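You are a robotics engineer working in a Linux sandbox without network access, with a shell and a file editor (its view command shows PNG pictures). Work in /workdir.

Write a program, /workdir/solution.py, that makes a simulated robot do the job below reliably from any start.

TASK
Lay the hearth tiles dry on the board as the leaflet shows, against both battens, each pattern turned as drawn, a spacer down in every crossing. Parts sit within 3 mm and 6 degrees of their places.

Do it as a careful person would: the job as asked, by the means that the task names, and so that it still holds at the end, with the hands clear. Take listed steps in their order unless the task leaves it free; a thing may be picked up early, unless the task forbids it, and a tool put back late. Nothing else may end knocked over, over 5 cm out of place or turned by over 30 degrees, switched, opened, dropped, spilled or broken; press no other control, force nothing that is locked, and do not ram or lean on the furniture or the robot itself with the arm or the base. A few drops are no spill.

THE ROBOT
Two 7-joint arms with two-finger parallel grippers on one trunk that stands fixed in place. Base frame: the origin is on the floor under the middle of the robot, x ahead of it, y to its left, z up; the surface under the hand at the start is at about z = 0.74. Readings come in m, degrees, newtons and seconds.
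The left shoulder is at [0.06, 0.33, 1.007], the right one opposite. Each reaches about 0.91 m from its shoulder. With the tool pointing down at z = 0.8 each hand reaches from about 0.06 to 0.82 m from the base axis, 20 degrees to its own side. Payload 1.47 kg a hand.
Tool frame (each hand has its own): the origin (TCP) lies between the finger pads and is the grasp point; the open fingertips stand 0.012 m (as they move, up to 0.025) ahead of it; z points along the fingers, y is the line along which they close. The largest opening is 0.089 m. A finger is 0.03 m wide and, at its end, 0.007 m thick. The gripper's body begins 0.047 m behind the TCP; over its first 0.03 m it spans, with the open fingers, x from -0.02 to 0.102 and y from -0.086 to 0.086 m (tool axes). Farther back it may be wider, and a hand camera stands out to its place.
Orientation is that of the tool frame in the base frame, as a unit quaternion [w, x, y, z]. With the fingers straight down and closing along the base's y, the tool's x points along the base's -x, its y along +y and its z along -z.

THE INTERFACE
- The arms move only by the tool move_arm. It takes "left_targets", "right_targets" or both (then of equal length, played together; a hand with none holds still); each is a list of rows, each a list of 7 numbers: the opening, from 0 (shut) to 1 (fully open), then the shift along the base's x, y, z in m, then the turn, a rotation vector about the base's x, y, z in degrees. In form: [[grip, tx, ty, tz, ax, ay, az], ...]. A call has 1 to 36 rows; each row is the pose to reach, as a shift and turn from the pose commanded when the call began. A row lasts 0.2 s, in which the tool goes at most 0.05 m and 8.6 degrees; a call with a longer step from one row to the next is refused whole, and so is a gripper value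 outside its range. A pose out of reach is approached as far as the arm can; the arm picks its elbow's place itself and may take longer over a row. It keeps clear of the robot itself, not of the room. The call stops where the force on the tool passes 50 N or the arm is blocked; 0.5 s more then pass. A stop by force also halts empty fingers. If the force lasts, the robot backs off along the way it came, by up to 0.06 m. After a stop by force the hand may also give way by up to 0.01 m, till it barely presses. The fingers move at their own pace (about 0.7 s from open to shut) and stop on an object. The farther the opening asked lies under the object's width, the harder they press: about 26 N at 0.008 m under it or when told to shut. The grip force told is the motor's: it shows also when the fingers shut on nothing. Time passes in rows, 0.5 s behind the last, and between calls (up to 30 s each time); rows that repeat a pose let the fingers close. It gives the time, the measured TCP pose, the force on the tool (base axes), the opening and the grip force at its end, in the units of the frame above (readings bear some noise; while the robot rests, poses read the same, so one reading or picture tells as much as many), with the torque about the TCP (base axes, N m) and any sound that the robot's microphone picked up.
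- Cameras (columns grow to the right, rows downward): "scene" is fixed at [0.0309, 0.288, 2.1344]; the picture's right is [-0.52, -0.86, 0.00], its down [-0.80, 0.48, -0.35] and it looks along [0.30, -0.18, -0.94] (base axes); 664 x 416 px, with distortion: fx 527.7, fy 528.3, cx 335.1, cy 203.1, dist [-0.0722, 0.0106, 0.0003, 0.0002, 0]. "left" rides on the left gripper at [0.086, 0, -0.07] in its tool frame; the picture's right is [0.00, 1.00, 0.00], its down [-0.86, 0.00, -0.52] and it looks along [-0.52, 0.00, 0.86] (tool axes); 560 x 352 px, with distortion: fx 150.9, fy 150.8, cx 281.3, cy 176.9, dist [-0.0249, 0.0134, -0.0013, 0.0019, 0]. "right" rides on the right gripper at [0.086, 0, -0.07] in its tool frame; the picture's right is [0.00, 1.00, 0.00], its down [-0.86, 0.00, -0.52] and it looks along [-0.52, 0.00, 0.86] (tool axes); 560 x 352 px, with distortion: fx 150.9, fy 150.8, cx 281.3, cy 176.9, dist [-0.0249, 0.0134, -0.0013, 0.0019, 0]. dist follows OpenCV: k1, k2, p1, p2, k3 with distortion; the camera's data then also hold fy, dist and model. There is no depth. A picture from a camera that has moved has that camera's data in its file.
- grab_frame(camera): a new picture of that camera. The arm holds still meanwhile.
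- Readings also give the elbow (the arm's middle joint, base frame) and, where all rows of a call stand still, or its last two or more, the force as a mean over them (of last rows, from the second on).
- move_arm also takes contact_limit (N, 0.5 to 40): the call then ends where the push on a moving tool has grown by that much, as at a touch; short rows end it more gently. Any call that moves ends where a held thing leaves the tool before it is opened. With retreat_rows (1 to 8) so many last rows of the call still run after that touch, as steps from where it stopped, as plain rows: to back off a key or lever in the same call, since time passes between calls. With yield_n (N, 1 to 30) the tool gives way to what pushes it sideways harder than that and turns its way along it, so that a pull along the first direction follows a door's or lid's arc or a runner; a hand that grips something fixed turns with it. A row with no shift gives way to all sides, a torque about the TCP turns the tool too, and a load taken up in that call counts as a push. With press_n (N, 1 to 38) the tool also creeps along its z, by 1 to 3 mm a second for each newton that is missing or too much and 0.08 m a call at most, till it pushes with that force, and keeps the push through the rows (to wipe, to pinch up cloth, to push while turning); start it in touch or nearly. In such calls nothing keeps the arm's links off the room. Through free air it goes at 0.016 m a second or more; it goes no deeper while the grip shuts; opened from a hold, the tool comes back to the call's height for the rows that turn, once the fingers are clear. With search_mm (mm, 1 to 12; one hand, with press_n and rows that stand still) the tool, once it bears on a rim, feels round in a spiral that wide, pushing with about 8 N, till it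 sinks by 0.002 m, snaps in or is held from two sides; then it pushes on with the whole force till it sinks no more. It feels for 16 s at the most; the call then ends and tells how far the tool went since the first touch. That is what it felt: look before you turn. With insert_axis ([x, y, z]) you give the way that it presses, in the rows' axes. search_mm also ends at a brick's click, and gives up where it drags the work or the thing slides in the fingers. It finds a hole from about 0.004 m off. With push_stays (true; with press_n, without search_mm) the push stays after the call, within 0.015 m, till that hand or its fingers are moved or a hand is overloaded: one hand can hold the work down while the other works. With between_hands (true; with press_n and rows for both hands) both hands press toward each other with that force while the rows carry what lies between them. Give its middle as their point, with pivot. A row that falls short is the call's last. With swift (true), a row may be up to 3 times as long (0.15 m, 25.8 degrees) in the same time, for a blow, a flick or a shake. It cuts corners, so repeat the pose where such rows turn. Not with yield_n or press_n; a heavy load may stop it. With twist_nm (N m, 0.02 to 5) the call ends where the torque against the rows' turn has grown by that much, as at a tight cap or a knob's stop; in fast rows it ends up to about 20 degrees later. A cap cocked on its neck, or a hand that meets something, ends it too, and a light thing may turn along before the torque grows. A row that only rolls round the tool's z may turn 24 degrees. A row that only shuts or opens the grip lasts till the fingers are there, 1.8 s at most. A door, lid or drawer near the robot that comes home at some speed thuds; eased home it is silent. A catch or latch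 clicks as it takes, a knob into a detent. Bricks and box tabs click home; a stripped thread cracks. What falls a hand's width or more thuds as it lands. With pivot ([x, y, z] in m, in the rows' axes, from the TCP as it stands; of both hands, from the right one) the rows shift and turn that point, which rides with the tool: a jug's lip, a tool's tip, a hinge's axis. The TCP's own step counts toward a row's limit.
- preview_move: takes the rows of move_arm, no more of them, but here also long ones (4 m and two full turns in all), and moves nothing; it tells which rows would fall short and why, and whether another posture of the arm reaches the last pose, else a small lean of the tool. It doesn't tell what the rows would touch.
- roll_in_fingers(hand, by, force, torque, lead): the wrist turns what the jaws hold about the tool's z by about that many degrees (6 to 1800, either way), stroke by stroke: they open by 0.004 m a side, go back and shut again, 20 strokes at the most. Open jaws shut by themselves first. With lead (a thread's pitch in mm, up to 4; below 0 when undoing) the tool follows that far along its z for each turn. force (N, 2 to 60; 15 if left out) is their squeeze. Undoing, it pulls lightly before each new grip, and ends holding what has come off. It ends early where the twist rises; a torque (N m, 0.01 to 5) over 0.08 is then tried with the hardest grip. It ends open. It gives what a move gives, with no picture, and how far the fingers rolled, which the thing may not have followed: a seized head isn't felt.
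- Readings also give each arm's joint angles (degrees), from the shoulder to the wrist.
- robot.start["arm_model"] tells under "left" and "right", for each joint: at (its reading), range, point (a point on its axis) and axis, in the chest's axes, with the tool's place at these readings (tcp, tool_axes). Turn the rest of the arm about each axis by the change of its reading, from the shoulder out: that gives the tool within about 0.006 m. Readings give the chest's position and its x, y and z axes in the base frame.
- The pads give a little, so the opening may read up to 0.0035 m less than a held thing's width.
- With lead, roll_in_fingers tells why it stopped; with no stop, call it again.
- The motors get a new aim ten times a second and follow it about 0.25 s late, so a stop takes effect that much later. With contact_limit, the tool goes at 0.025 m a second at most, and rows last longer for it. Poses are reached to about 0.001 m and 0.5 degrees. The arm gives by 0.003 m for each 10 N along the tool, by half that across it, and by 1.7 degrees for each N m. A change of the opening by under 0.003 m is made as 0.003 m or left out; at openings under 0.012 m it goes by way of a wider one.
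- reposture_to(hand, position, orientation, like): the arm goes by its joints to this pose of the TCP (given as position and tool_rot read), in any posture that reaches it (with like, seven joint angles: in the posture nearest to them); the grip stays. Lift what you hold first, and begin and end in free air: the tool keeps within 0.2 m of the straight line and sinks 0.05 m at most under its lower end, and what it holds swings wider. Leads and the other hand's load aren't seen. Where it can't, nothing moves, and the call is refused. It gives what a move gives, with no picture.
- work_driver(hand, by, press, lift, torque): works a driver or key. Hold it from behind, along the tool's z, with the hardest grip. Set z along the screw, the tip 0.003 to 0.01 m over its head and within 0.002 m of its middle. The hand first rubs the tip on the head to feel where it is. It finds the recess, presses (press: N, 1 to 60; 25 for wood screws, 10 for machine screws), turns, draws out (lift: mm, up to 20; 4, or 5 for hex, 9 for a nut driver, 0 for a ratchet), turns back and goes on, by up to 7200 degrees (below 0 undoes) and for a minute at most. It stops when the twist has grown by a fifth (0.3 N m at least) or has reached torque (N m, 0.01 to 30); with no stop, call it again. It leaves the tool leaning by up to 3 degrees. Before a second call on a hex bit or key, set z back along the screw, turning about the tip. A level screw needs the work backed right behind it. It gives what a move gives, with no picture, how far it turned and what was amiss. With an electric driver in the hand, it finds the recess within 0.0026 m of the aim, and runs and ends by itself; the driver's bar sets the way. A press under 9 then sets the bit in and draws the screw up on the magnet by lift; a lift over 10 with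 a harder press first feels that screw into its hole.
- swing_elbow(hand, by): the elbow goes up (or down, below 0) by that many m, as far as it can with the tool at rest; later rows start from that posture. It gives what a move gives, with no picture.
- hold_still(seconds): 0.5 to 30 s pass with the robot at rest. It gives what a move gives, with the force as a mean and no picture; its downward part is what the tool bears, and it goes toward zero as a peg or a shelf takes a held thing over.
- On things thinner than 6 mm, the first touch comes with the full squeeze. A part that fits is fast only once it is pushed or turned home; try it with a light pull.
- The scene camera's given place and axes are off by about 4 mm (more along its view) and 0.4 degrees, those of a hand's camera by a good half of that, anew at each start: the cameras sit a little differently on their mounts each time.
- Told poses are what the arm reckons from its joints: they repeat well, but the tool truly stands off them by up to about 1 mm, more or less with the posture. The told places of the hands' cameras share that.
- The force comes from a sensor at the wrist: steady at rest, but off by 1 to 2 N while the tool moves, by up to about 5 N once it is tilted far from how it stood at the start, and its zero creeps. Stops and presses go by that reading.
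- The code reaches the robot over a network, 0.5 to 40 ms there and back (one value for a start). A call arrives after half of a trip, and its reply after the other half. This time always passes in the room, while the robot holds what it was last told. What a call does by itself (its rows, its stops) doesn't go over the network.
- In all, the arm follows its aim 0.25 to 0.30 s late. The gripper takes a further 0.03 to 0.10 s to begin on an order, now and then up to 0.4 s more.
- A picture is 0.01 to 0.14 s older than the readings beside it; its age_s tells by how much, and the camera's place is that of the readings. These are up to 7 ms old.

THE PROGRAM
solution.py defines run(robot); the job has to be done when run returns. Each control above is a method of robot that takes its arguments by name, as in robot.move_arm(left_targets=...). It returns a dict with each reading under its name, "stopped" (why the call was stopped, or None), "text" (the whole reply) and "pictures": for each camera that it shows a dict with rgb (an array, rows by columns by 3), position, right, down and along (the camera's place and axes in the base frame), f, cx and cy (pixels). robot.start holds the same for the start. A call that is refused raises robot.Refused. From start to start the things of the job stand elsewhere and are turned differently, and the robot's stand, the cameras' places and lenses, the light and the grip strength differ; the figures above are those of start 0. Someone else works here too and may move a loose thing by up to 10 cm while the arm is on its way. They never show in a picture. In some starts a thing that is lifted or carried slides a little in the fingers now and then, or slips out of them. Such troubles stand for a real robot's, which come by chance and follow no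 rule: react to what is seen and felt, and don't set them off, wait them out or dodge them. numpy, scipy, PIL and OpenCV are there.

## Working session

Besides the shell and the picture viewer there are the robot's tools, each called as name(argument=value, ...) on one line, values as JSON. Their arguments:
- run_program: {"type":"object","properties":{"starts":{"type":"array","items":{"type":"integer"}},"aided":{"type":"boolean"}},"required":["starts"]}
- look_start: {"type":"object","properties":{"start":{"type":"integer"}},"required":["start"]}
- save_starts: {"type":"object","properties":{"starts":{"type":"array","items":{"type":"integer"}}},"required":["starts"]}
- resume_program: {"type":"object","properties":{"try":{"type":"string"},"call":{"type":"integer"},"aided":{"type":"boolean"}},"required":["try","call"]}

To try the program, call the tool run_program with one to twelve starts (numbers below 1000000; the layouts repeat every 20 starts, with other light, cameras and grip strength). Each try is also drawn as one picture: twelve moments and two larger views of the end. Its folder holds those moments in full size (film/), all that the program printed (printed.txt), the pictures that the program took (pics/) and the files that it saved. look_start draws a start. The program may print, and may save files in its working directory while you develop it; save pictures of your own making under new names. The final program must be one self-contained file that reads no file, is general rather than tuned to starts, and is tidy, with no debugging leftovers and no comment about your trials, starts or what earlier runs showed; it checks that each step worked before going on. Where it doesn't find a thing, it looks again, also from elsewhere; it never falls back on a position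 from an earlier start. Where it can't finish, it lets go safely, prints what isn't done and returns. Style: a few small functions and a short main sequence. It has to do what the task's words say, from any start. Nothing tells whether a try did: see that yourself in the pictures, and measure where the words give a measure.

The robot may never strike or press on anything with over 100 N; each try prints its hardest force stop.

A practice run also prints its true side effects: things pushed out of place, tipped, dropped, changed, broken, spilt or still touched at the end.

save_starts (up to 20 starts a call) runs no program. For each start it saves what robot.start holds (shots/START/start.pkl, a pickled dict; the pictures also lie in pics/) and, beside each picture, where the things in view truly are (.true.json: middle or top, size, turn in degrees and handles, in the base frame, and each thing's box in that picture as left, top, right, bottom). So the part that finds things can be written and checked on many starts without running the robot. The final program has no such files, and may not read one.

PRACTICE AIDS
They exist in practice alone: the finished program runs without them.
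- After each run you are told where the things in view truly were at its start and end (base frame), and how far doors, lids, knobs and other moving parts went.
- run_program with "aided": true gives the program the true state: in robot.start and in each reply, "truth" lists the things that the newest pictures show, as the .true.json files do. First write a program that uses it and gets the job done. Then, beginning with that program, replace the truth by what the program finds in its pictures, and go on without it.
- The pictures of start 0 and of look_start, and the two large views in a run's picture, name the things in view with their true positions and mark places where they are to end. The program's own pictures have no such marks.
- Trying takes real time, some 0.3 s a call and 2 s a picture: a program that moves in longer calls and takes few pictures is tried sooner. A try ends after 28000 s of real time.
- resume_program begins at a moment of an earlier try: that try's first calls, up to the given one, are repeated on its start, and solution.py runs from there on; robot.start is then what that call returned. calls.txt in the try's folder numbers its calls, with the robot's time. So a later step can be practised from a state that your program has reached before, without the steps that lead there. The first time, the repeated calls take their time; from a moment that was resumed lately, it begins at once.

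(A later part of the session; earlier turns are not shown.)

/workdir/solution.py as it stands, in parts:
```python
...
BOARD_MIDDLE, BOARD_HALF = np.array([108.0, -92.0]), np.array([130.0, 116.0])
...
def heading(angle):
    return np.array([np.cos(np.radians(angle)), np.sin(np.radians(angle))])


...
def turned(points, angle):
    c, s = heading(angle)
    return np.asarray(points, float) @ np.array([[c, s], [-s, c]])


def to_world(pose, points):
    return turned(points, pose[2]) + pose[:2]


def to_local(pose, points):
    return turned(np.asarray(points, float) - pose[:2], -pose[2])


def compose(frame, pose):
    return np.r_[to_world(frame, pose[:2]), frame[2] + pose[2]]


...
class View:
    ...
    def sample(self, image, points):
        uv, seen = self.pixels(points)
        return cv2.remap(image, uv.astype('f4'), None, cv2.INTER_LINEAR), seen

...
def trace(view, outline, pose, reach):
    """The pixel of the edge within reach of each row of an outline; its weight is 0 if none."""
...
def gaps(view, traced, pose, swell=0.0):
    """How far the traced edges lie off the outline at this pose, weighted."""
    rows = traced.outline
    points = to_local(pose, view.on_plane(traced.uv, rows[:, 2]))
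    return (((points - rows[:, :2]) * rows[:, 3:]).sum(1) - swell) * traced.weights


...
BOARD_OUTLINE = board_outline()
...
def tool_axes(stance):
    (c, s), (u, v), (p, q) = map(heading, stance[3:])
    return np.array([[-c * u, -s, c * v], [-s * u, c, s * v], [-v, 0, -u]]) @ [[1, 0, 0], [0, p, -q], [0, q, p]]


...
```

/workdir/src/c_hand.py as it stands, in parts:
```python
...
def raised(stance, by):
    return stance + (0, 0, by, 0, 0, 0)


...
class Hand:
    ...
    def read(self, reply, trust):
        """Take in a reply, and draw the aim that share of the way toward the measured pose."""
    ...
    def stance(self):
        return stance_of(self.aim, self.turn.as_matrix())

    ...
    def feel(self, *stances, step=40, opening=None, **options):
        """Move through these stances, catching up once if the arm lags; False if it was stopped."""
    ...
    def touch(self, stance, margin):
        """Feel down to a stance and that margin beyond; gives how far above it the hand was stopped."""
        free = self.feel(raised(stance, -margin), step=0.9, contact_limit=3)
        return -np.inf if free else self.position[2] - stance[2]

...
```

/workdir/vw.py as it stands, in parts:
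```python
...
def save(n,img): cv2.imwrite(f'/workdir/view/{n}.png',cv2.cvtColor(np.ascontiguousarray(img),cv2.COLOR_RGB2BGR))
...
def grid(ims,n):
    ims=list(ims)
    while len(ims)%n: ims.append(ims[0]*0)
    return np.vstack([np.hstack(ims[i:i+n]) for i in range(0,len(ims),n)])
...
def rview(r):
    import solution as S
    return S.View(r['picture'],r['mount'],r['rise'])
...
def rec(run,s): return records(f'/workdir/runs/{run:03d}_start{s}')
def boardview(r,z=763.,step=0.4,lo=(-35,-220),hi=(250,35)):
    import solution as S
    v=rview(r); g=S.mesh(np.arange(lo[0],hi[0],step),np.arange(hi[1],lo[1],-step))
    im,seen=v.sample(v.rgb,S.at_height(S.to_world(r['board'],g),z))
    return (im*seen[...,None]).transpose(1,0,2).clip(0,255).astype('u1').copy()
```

```bash
cd /workdir && grep -n -A8 "^\[.*spacer" runs/015_start4/log.txt | head -50; cat > t7.py <<'EOF'
from vw import *
from solution import *
R=[r for r in rec(15,4) if r['label']=='crossing']
ims=[]
for r in R[:3]:
    im=boardview(r,763.,0.3,(0,-125),(225,5))
    p=((r['place'][:2]-(0,5))*(1,-1)/0.3).astype(int); cv2.drawMarker(im,tuple(map(int,p)),(255,255,0),cv2.MARKER_CROSS,60)
    ims.append(im)
save('a',grid(ims,2))
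r=R[1]
b=[t for t in r['truth'] if 'board' in t['name']][0]; print(b['centre'],b['yaw'], to_world(r['board'],BOARD_MIDDLE), r['board'])
for t in r['truth']:
    print(t['name'], to_local(r['board'],np.array(t['centre'][:2])*1000).round(1), t['yaw'])
EOF
python t7.py
```

```text
2:[11] survey [670.67  56.16 274.15] {'corner': 4, 'red': 4, 'star': 2, 'blue': 2, 'strip': 2, 'spacer': 6}
3-[15]   find_board [0.06]
4-[29]   find_board [0.12]
5-[29] gauge left 0.00 [ 0.01  1.58  3.25  0.01 -0.34  0.09] [668.96  54.56 274.25] 0.98
6-[34]   find_board [0.05]
7-[48]   find_board [0.21]
8-[48] gauge right 0.40 [-1.99  2.12 -0.72 -0.04  0.07 -0.01] [668.55  55.18 274.26] 0.88
9-[65]   find_board [0.06]
10:[65] survey [668.66  55.51 274.21] {'corner': 4, 'red': 4, 'star': 2, 'blue': 2, 'strip': 2, 'spacer': 6}
11-[65] corner [ 26. -26.   0.]
12-[70]   pick left 2.31 [545.76 156.78 766.8  548.     0.  ] 52.00
13-[82]   push left 0 0 0 from [15.26  7.14] 0.00 0.03 
14-[89]   push left 1 0 0 from [-0.    7.14] 0.00 0.05 
15-[91]   LAID [-0.  0.] 0.00 0.07
16-[91] red [ 81.3 -26.    0. ]
17-[98]   pick right 3.18 [ 684.77 -354.21  766.8   144.31    0.  ] 52.00
18-[110]   push right 0 180 0 from [16.12  6.4 ] 0.00 0.02 
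--
53:[276] spacer [ 53.65 -53.65   0.  ]
54-[283]   pick left 2.27 [427.39  99.19 781.   189.19   0.  ] 12.00
55-[286]   board left [1.83 1.57 0.03] 0.93 True
56-[286]   crossing [-0.46 -0.8   0.06] 0.88
57-[289]   insert (0, 0) [-0.46 -0.11  0.9 ]
58:[292] spacer [108.95 -53.65   0.  ]
59-[299]   pick right 2.33 [402.97 -23.86 781.   187.05   0.  ] 12.00
60-[302]   board right [-1.56 -0.    0.02] 0.97 True
61-[302]   crossing [-0.24 -2.48  0.33] 1.00
62-[305]   insert (0, 0) [0.39 0.21 9.5 ]
63-[308]   insert (0, 0) [ 0.19 -0.09  9.6 ]
64-[311]   insert (1, 0) [-0.4   0.53  9.5 ]
65-[314]   insert (-1, 0) [ 0.09 -0.81  9.4 ]
66-[317]   insert (0, 1) [-0.33  0.41  9.5 ]
--
72:[332] TROUBLE the spacer does not go into its crossing
73-[353]   find_board [0.26]
74:[353] survey [668.79  55.53 274.16] {'corner': 2, 'red': 2, 'star': 0, 'blue': 0, 'strip': 2, 'spacer': 5}
75-[360]   pick right 2.30 [402.41 -22.97 781.    97.52   0.  ] 12.00
76-[363]   crossing [0.16 0.46 0.26] 1.00
77-[366]   insert (0, 0) [-0.06 -0.19  0.7 ]
78:[369] spacer [164.25 -53.65   0.  ]
79-[374]   pick right 2.56 [ 382.43 -134.56  781.    174.98    0.  ] 12.00
80-[377]   crossing [  -0.51   -0.05 -359.69] 0.88
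81-[380]   insert (0, 0) [0.03 0.01 0.9 ]
82-[383] corner [  26.  -136.6   90. ]
83-[388]   pick right 2.70 [ 467.57 -245.28  766.8    87.94    0.  ] 52.00
84-[401]   push right 0 0 0 from [ 7.32 14.34] 0.00 0.04 
85-[407]   push right 1 0 0 from [ 0.   14.34] 0.00 0.05 
86-[409]   LAID [-0.62 -2.45] 0.00 0.07
--
97:[463] survey [668.75  55.53 274.17] {'corner': 1, 'red': 1, 'star': 0, 'blue': 0, 'strip': 2, 'spacer': 3}
[0.585, -0.06, 0.75] -86.0 [587.47927929 -59.2805836 ] [671.17025217  55.27866334 274.27617535]
tile layout board [108.5 -94.5] -86.0
black and red corner tile [-218.1 -104.2] -23.0
plain red tile [-132.8 -196.8] -4.0
plain red tile [136.5 -28.4] -86.0
black and red corner tile [ 285.2 -226.1] -2.0
beige star tile [192.6 -83.8] 94.0
blue half rosette tile [ 82.3 -83.5] -86.0
blue half rosette tile [136.4 -83.6] 94.0
beige star tile [ 27.1 -83.4] -176.0
black and red corner tile [ 27.2 -28.3] -86.0
plain red tile [-261.8    9.4] -70.0
plain red tile [ 82.4 -28.4] -176.0
black and red corner tile [191.7 -28.5] -176.0
green tile spacer [ 54.2 -56.4] -86.0
green tile spacer [   1.6 -317.2] 42.0
green tile spacer [  55.1 -326.2] -93.0
```

View /workdir/view/a.png

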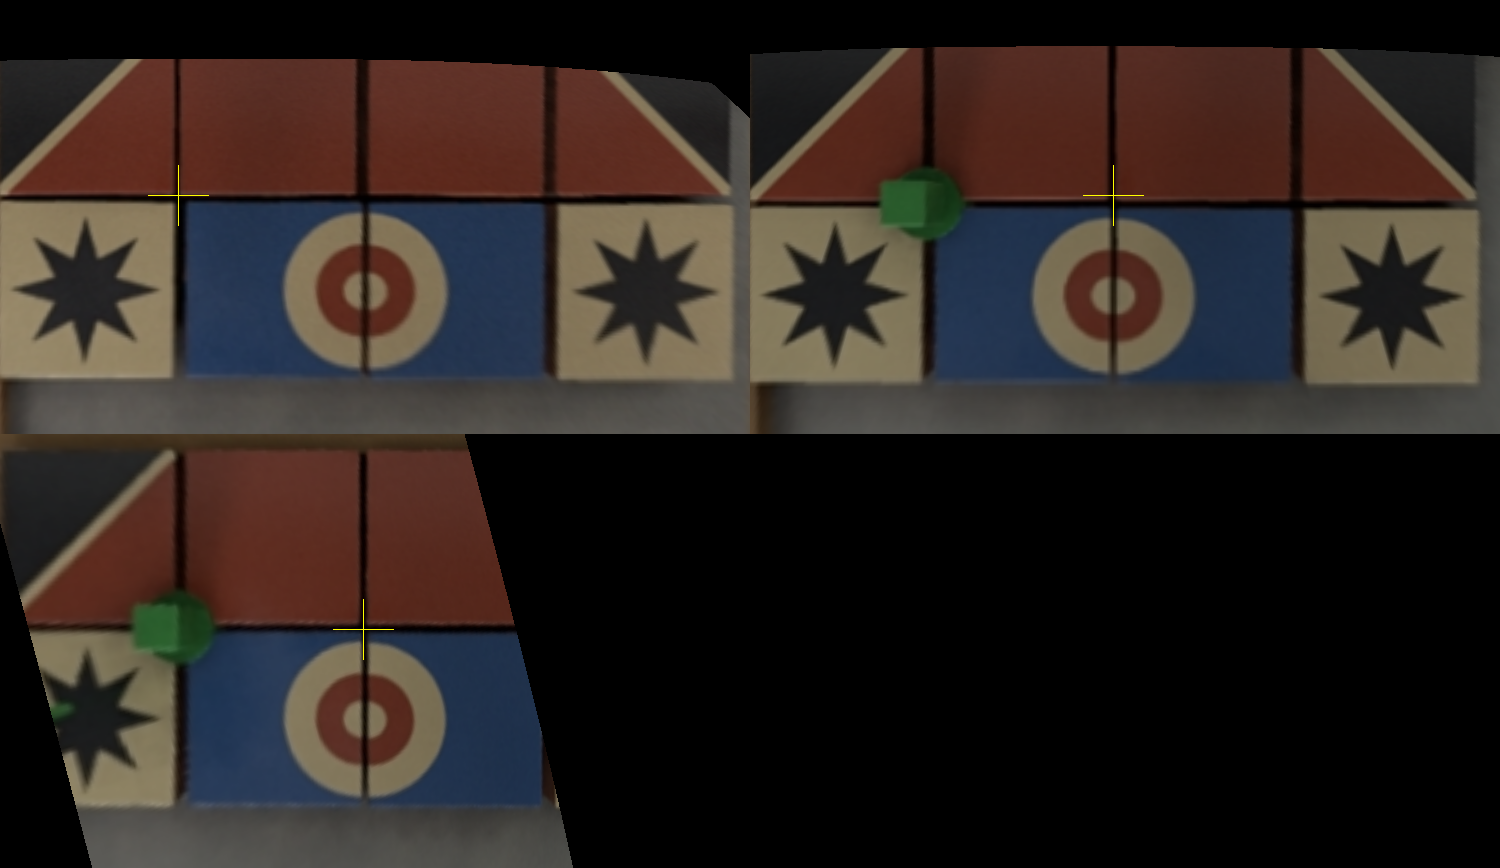

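```bash
cd /workdir && cat > t7.py <<'EOF'
from vw import *
from solution import *
np.set_printoptions(precision=2, suppress=True, linewidth=200)
R=rec(15,4)
r=[r for r in R if r['label']=='crossing'][1]
v=rview(r); rows=BOARD_OUTLINE; t=trace(v,rows,r['board'],2.4)
for a in (0,90,180,270):
    m=(rows[:,3:]@heading(a)>.5); print(a,t.seen[m].sum(), gaps(v,t,r['board'])[m&t.seen][::3])
ims=[]
H=[r for r in R if r['label']=='held' and r['kind']=='spacer']
for r in [H[0],H[1],H[11],H[12]]:
    im=cv2.resize(r['picture']['rgb'][165:240,230:335],None,fx=6,fy=6,interpolation=cv2.INTER_CUBIC); ims.append(np.clip(im*1.8,0,255).astype('u1'))
    sp=min((t for t in r['truth'] if 'spacer' in t['name']),key=lambda t:np.linalg.norm(np.array(t['centre'])*1000-r['position']))
    print(r['hand'],r['stance'],np.array(sp['centre'])*1000-r['position'],sp['yaw'])
save('a',grid(ims,2))
EOF
python t7.py
```

```text
0 20 [ 0.04  0.09  0.06 -0.1  -0.03 -0.01  0.08]
90 0 []
180 20 [-0.03 -0.   -0.    0.13 -0.1  -0.06  0.16]
270 0 []
left [ 620.18   -3.1   807.34 -175.69   -0.03] [ -0.2  -0.1 -28.2] -86.0
right [ 623.39  -57.31  807.43 -175.47    0.07] [ -4.6  54.3 -39.5] -86.0
right [623.38 -57.36 807.49  94.42  -0.03] [ -4.2  54.7 -39.7] -86.0
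right [ 627.48 -111.84  807.52 -175.37   -0.  ] [ -8.5 108.7 -39.8] -86.0
```

View /workdir/view/a.png

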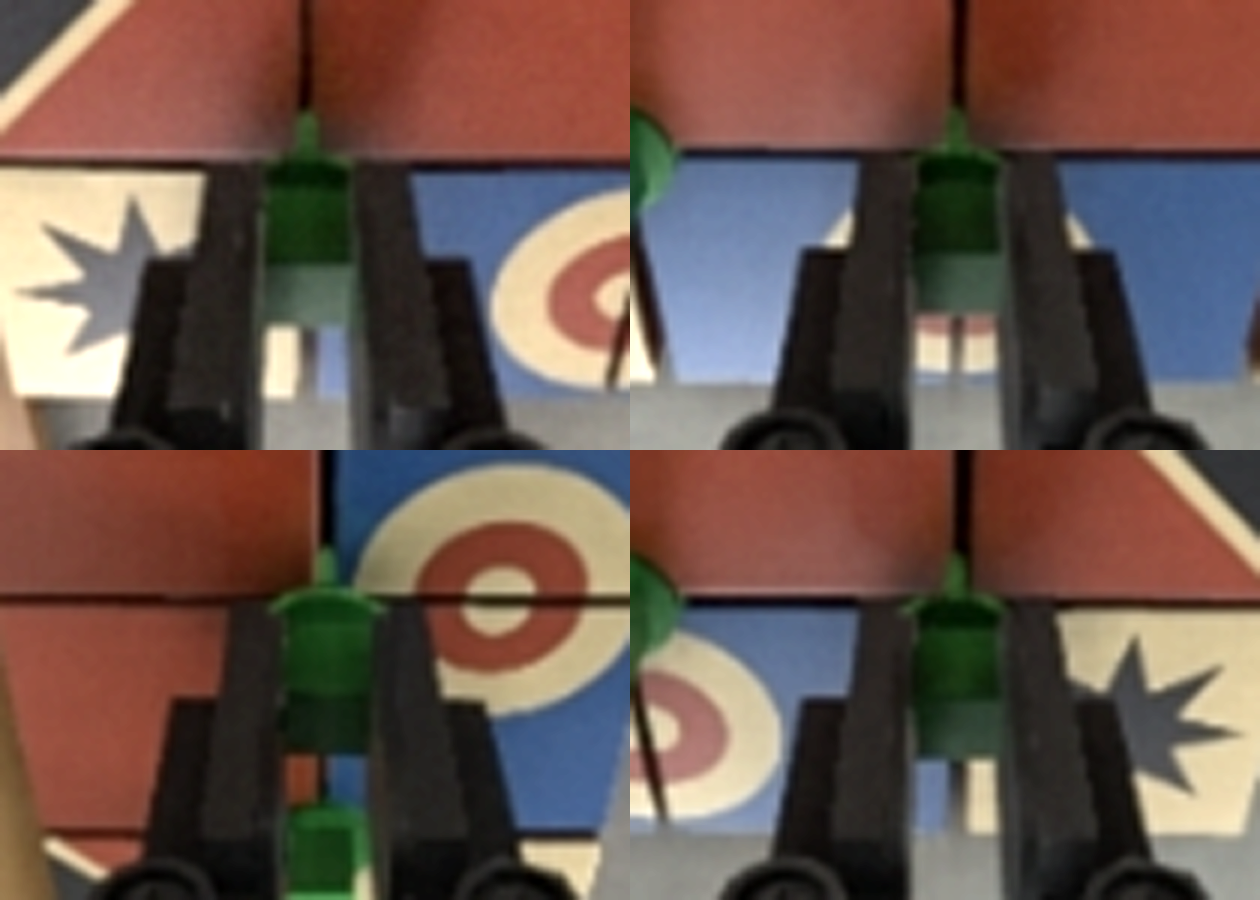

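```bash
cd /workdir && sed -n 374,382p runs/015_start0/calls.txt; cat > src/x_search.py <<'EOF'

np.set_printoptions(precision=2, suppress=True, linewidth=200)
def log(*a): print(*a, file=open('log.txt', 'a'))
def run(robot):
    hand = Hand(robot, 'left'); hand.asked = 2.0
    def truth():
        T = robot.grab_frame(camera='left')['truth']
        return {(t['name'], i): np.r_[np.array(t['centre'][:2]) * 1000, t['yaw']] for i, t in enumerate(T) if t['centre'][2] > 0.755}
    top = hand.stance
    T0 = truth()
    log(top)
    for off, mode in (((1.6, 0), 'search'), ((0, 2.0), 'search'), ((-2, -2), 'search'), ((2.5, -1), 'search'), ((1.6, 0), 'rub'), ((0, 2.0), 'rub'), ((-2, -2), 'rub')):
        at = top + (off[0], off[1], 0, 0, 0, 0)
        hand.feel(at, step=2)
        log('touch', off, mode, hand.touch(raised(at, -12), 4))
        if mode == 'search':
            r = robot.move_arm(left_targets=[[2 / 89, 0, 0, 0, 0, 0, 0]] * 2, press_n=6, search_mm=4)
        else:
            a = np.linspace(0, 3 * 360, 34)
            r = robot.move_arm(left_targets=[[2 / 89, *(heading(x) * (0.5 + x / 400) / 1000), 0, 0, 0, 0] for x in a], press_n=3)
        hand.read(r, 1)
        log(r['stopped'], [l for l in r['text'].split('\n') if not l.startswith(('left_', 'right_', 'chest'))], hand.position - top[:3], r['left_contact_force'])
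        hand.feel(np.r_[hand.stance[:2], top[2:]], step=2)
        hand.feel(top, step=2)
        T = truth()
        log([T[k] - T0[k] for k in T if k in T0 and abs(T[k] - T0[k]).max() > 0])
EOF
cat src/a_head.py src/b_vision.py src/c_hand.py src/x_search.py > solution.py
```

```text
374 702.8 s move_arm
375 702.8 s grab_frame
376 705.2 s move_arm
377 705.2 s grab_frame
378 707.0 s move_arm
379 707.0 s grab_frame
380 711.4 s move_arm
381 712.7 s move_arm
382 714.5 s move_arm
```

resume_program(try="runs/015_start0", call=379, aided=true)

```text
start 0: the program ran to its end; ended at 790 s after 43 calls; force stops 0; side effects: hearth spacer2 is still touched; picture: runs/021_start0/film.png
truly, at the start (base frame, m): tile layout board middle [0.478, 0.046, 0.75], turned -90.0 degrees; black and red corner tile middle [0.523, 0.35, 0.745], turned -25.0 degrees; plain red tile middle [0.355, 0.251, 0.745], turned 1.0 degrees; plain red tile middle [0.357, -0.262, 0.745], turned 128.0 degrees; black and red corner tile middle [0.358, -0.132, 0.745], turned -82.0 degrees; beige star tile middle [0.586, -0.25, 0.745], turned -114.0 degrees; blue half rosette tile middle [0.566, 0.249, 0.745], turned -100.0 degrees; blue half rosette tile middle [0.458, -0.148, 0.745], turned -5.0 degrees; beige star tile middle [0.376, 0.376, 0.745], turned -93.0 degrees; black and red corner tile middle [0.446, 0.252, 0.745], turned -88.0 degrees; plain red tile middle [0.67, 0.333, 0.745], turned -31.0 degrees; plain red tile middle [0.482, -0.274, 0.745], turned -117.0 degrees; black and red corner tile middle [0.56, -0.167, 0.745], turned -2.0 degrees; green tile spacer middle [0.257, 0.23, 0.753], turned -125.0 degrees; green tile spacer middle [0.245, 0.181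, 0.753], turned 20.0 degrees; green tile spacer middle [0.294, 0.109, 0.753], turned 68.0 degrees
truly, at the end (base frame, m): tile layout board middle [0.478, 0.046, 0.75], turned -90.0 degrees; black and red corner tile middle [0.523, 0.35, 0.745], turned -25.0 degrees; plain red tile middle [0.542, 0.074, 0.758], turned -5.0 degrees; plain red tile middle [0.357, -0.262, 0.745], turned 128.0 degrees; black and red corner tile middle [0.544, -0.037, 0.758], turned -180.0 degrees; beige star tile middle [0.489, -0.038, 0.758], turned -90.0 degrees; blue half rosette tile middle [0.488, 0.018, 0.758], turned 91.0 degrees; blue half rosette tile middle [0.484, 0.07, 0.758], turned -89.0 degrees; beige star tile middle [0.483, 0.128, 0.758], turned -90.0 degrees; black and red corner tile middle [0.544, 0.128, 0.758], turned -90.0 degrees; plain red tile middle [0.67, 0.333, 0.745], turned -31.0 degrees; plain red tile middle [0.544, 0.017, 0.758], turned -90.0 degrees; black and red corner tile middle [0.56, -0.167, 0.745], turned -2.0 degrees; green tile spacer middle [0.257, 0.23, 0.753], turned -125.0 degrees; green tile spacer middle [0.245, 0.181, 0.753], turned 20.0 degrees; green tile spacer middle [0.514, 0.1, 0.779], turned 91.0 degrees
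```

```bash
cd /workdir && cat runs/021_start0/log.txt | cut -c1-600
```

```text
[514.8  100.6  807.7   90.97  -0.08  -0.08]
touch (1.6, 0) search 9.300000000000068
stopped in row 2 (left hand): it sank and bears again, or is held from two sides; the commanded pose is now the measured one ['time: 713.8', "left joints allow a turn about the tool's z of: [150.0, -190.0]", 'the left tool went since the first touch: [-0.0026, 0.0003, -0.0089]', 'stopped in row 2 (left hand): it sank and bears again, or is held from two sides; the commanded pose is now the measured one'] [ -0.8   0.5 -11.9] [0.1, -0.3, 1.5]
[array([-1.,  0.,  1.]), array([-2.,  0.,  0.]), array([ 0., -1.,  0.])]
touch (0, 2.0) search 9.200000000000045
stopped in row 2 (left hand): it sank and bears again, or is held from two sides; the commanded pose is now the measured one ['time: 725.4', "left joints allow a turn about the tool's z of: [150.0, -190.0]", 'the left tool went since the first touch: [-0.0009, -0.003, -0.009]', 'stopped in row 2 (left hand): it sank and bears again, or is held from two sides; the commanded pose is now the measured one'] [ -0.5  -1.  -11.9] [-0.4, 0.3, 0.7]
[array([-2., -1.,  2.]), array([-3.,  0.,  0.]), array([-1.,  0.,  0.])]
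touch (-2, -2) search 9.300000000000068
stopped in row 2 (left hand): it sank and bears again, or is held from two sides; the commanded pose is now the measured one ['time: 736.5', "left joints allow a turn about the tool's z of: [150.0, -190.0]", 'the left tool went since the first touch: [0.0001, 0.0031, -0.009]', 'stopped in row 2 (left hand): it sank and bears again, or is held from two sides; the commanded pose is now the measured one'] [ -1.7   0.5 -11.7] [0.1, -0.2, 1.4]
[array([-1.,  0.,  2.]), array([-4.,  0.,  0.]), array([1., 0., 0.])]
touch (2.5, -1) search 9.300000000000068
stopped in row 2 (left hand): it sank and bears again, or is held from two sides; the commanded pose is now the measured one ['time: 746.5', "left joints allow a turn about the tool's z of: [150.0, -190.0]", 'the left tool went since the first touch: [-0.0013, 0.0013, -0.0089]', 'stopped in row 2 (left hand): it sank and bears again, or is held from two sides; the commanded pose is now the measured one'] [  1.3   0.  -11.7] [-0.1, 0.5, 1.3]
[array([-1., -1.,  2.]), array([-4.,  0.,  0.])]
touch (1.6, 0) rub 0.3000000000000682
None ['time: 761.6', "left joints allow a turn about the tool's z of: [150.0, -190.0]"] [  1.6  -1.2 -11.6] [-4.8, -1.5, 2.9]
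[array([-1.,  0., -3.]), array([ 0., -1.,  0.]), array([-1., -2.,  0.]), array([-4.,  0.,  0.]), array([2., 0., 0.])]
touch (0, 2.0) rub 9.200000000000045
None ['time: 774.6', "left joints allow a turn about the tool's z of: [150.0, -190.0]"] [ 6.1  1.5 -2.8] [-0.9, -2.3, 2.5]
[array([-2.,  1., -5.]), array([ 0., -1.,  0.]), array([-1., -1.,  0.]), array([-4.,  0.,  0.]), array([1., 0., 0.]), array([0., 1., 0.])]
touch (-2, -2) rub 9.400000000000091
None ['time: 787.5', "left joints allow a turn about the tool's z of: [150.0, -190.0]"] [ 1.2 -1.2 -2.6] [-0.7, 0.8, 3.0]
[array([-2.,  1., -5.]), array([ 0., -1.,  1.]), array([-4., -2.,  1.]), array([-5.,  0.,  0.]), array([1., 0., 0.]), array([-1., -1.,  0.])]
```

```bash
cd /workdir; cat > t8.py <<'EOF'
from vw import *
from solution import *
import re
np.set_printoptions(precision=2, suppress=True, linewidth=200)
def finger_off(r):
    v=rview(r); st=np.r_[r['position'],r['stance'][3:5],0]
    told=np.array([v.picture[n] for n in ('right','down','along')])
    ax=tool_axes(st)
    ys=np.arange(-12,12.01,0.1)
    pts=np.array([[(x,y,24) for y in ys] for x in np.linspace(8,14,4)])@ax.T+st[:3]
    im,_=v.sample(v.rgb,pts); return ys,im.mean((0,2))
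for s in (0,4,2,3):
    R=rec(15,s)
    for h in ('left','right'):
        o=[]
        for r in R:
            if r['label']=='landed' and r['hand']==h:
                ys,p=finger_off(r); d=np.gradient(ndimage.gaussian_filter1d(p,3))
                a=ys[np.argmin(np.where(ys<-3,d,0))]; b=ys[np.argmax(np.where(ys>3,d,0))]
                if 12<b-a<16: o.append(((a+b)/2,b-a))
        if o: print(s,h,len(o),np.median(o,0),np.std(o,0))
    # push errors by truth
    L=open(f'runs/015_start{s}/log.txt').read().split('\n')
    P=[(int(m[1]),m[2],int(m[3]),int(m[4])) for l in L if (m:=re.match(r'\[(\d+)\]\s+push (\w+) (\d) (\d+)',l))]
    E={}
    for call,h,axis,flip in P:
        before=[r for r in R if r['label']=='landed' and r['call']<call][-1]
        after=[r for r in R if r['label']=='landed' and r['call']>call]
        if not after or abs(before['pose'][axis]-before['place'][axis])<5: continue
        r=after[0]; b=before['board']; w=compose(b,r['place'])
        t=min((t for t in r['truth'] if 'board' not in t['name']),key=lambda t:np.linalg.norm(np.array(t['centre'][:2])*1000-w[:2]))
        tb=[t for t in r['truth'] if 'board' in t['name']]
        if not tb: continue
        rel=turned(1000*(np.array(t['centre'][:2])-tb[0]['centre'][:2]),-b[2])+BOARD_MIDDLE
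        e=(rel-r['place'][:2])[axis]*(-1,1)[axis]   # >0: too far in
        E.setdefault((h,axis,flip),[]).append(e)
    for k in sorted(E): print('   ',k,np.array(E[k]),np.mean(E[k]).round(2))
EOF
python t8.py
```

```text
0 left 29 [-0.2 13.2] [0.38 0.1 ]
0 right 31 [-0.45 12.9 ] [0.31 0.55]
    ('left', 0, 0) [ 0.08  0.03  1.63  0.39 -0.04] 0.42
    ('left', 0, 180) [-0.19] -0.19
    ('left', 1, 0) [-0.66  0.09 -0.31 -0.79 -0.03 -0.5 ] -0.37
    ('right', 0, 0) [-0.71 -0.71 -1.11 -0.39 -0.67] -0.72
    ('right', 0, 180) [-1.52] -1.52
    ('right', 1, 0) [-0.12 -0.3  -0.58 -0.95 -0.28  0.08] -0.36
4 left 12 [ 0.45 13.  ] [0.62 0.6 ]
4 right 17 [ 0.5 13.3] [0.51 0.05]
    ('left', 0, 0) [-0.16 -0.49 -0.33 -0.36] -0.33
    ('left', 1, 0) [0.16 0.17 0.24 0.42] 0.25
    ('right', 0, 0) [-0.28] -0.28
    ('right', 0, 180) [1.06 0.29 1.03 0.16 0.05] 0.52
    ('right', 1, 0) [0.17 0.16 0.08 0.06 0.43] 0.18
2 left 3 [-0.6 12.8] [0.29 0.05]
    ('left', 0, 0) [0.36] 0.36
    ('left', 1, 0) [-1.32] -1.32
3 left 8 [ 0.35 13.2 ] [0.45 0.08]
3 right 6 [ 0.5 12.9] [0.35 0.12]
    ('left', 0, 0) [ 0.05  0.33 -0.49] -0.04
    ('left', 1, 0) [0.06 0.73 1.09] 0.63
    ('right', 0, 180) [-0.25  0.62] 0.18
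    ('right', 1, 0) [ 0.27 -0.11] 0.08
```

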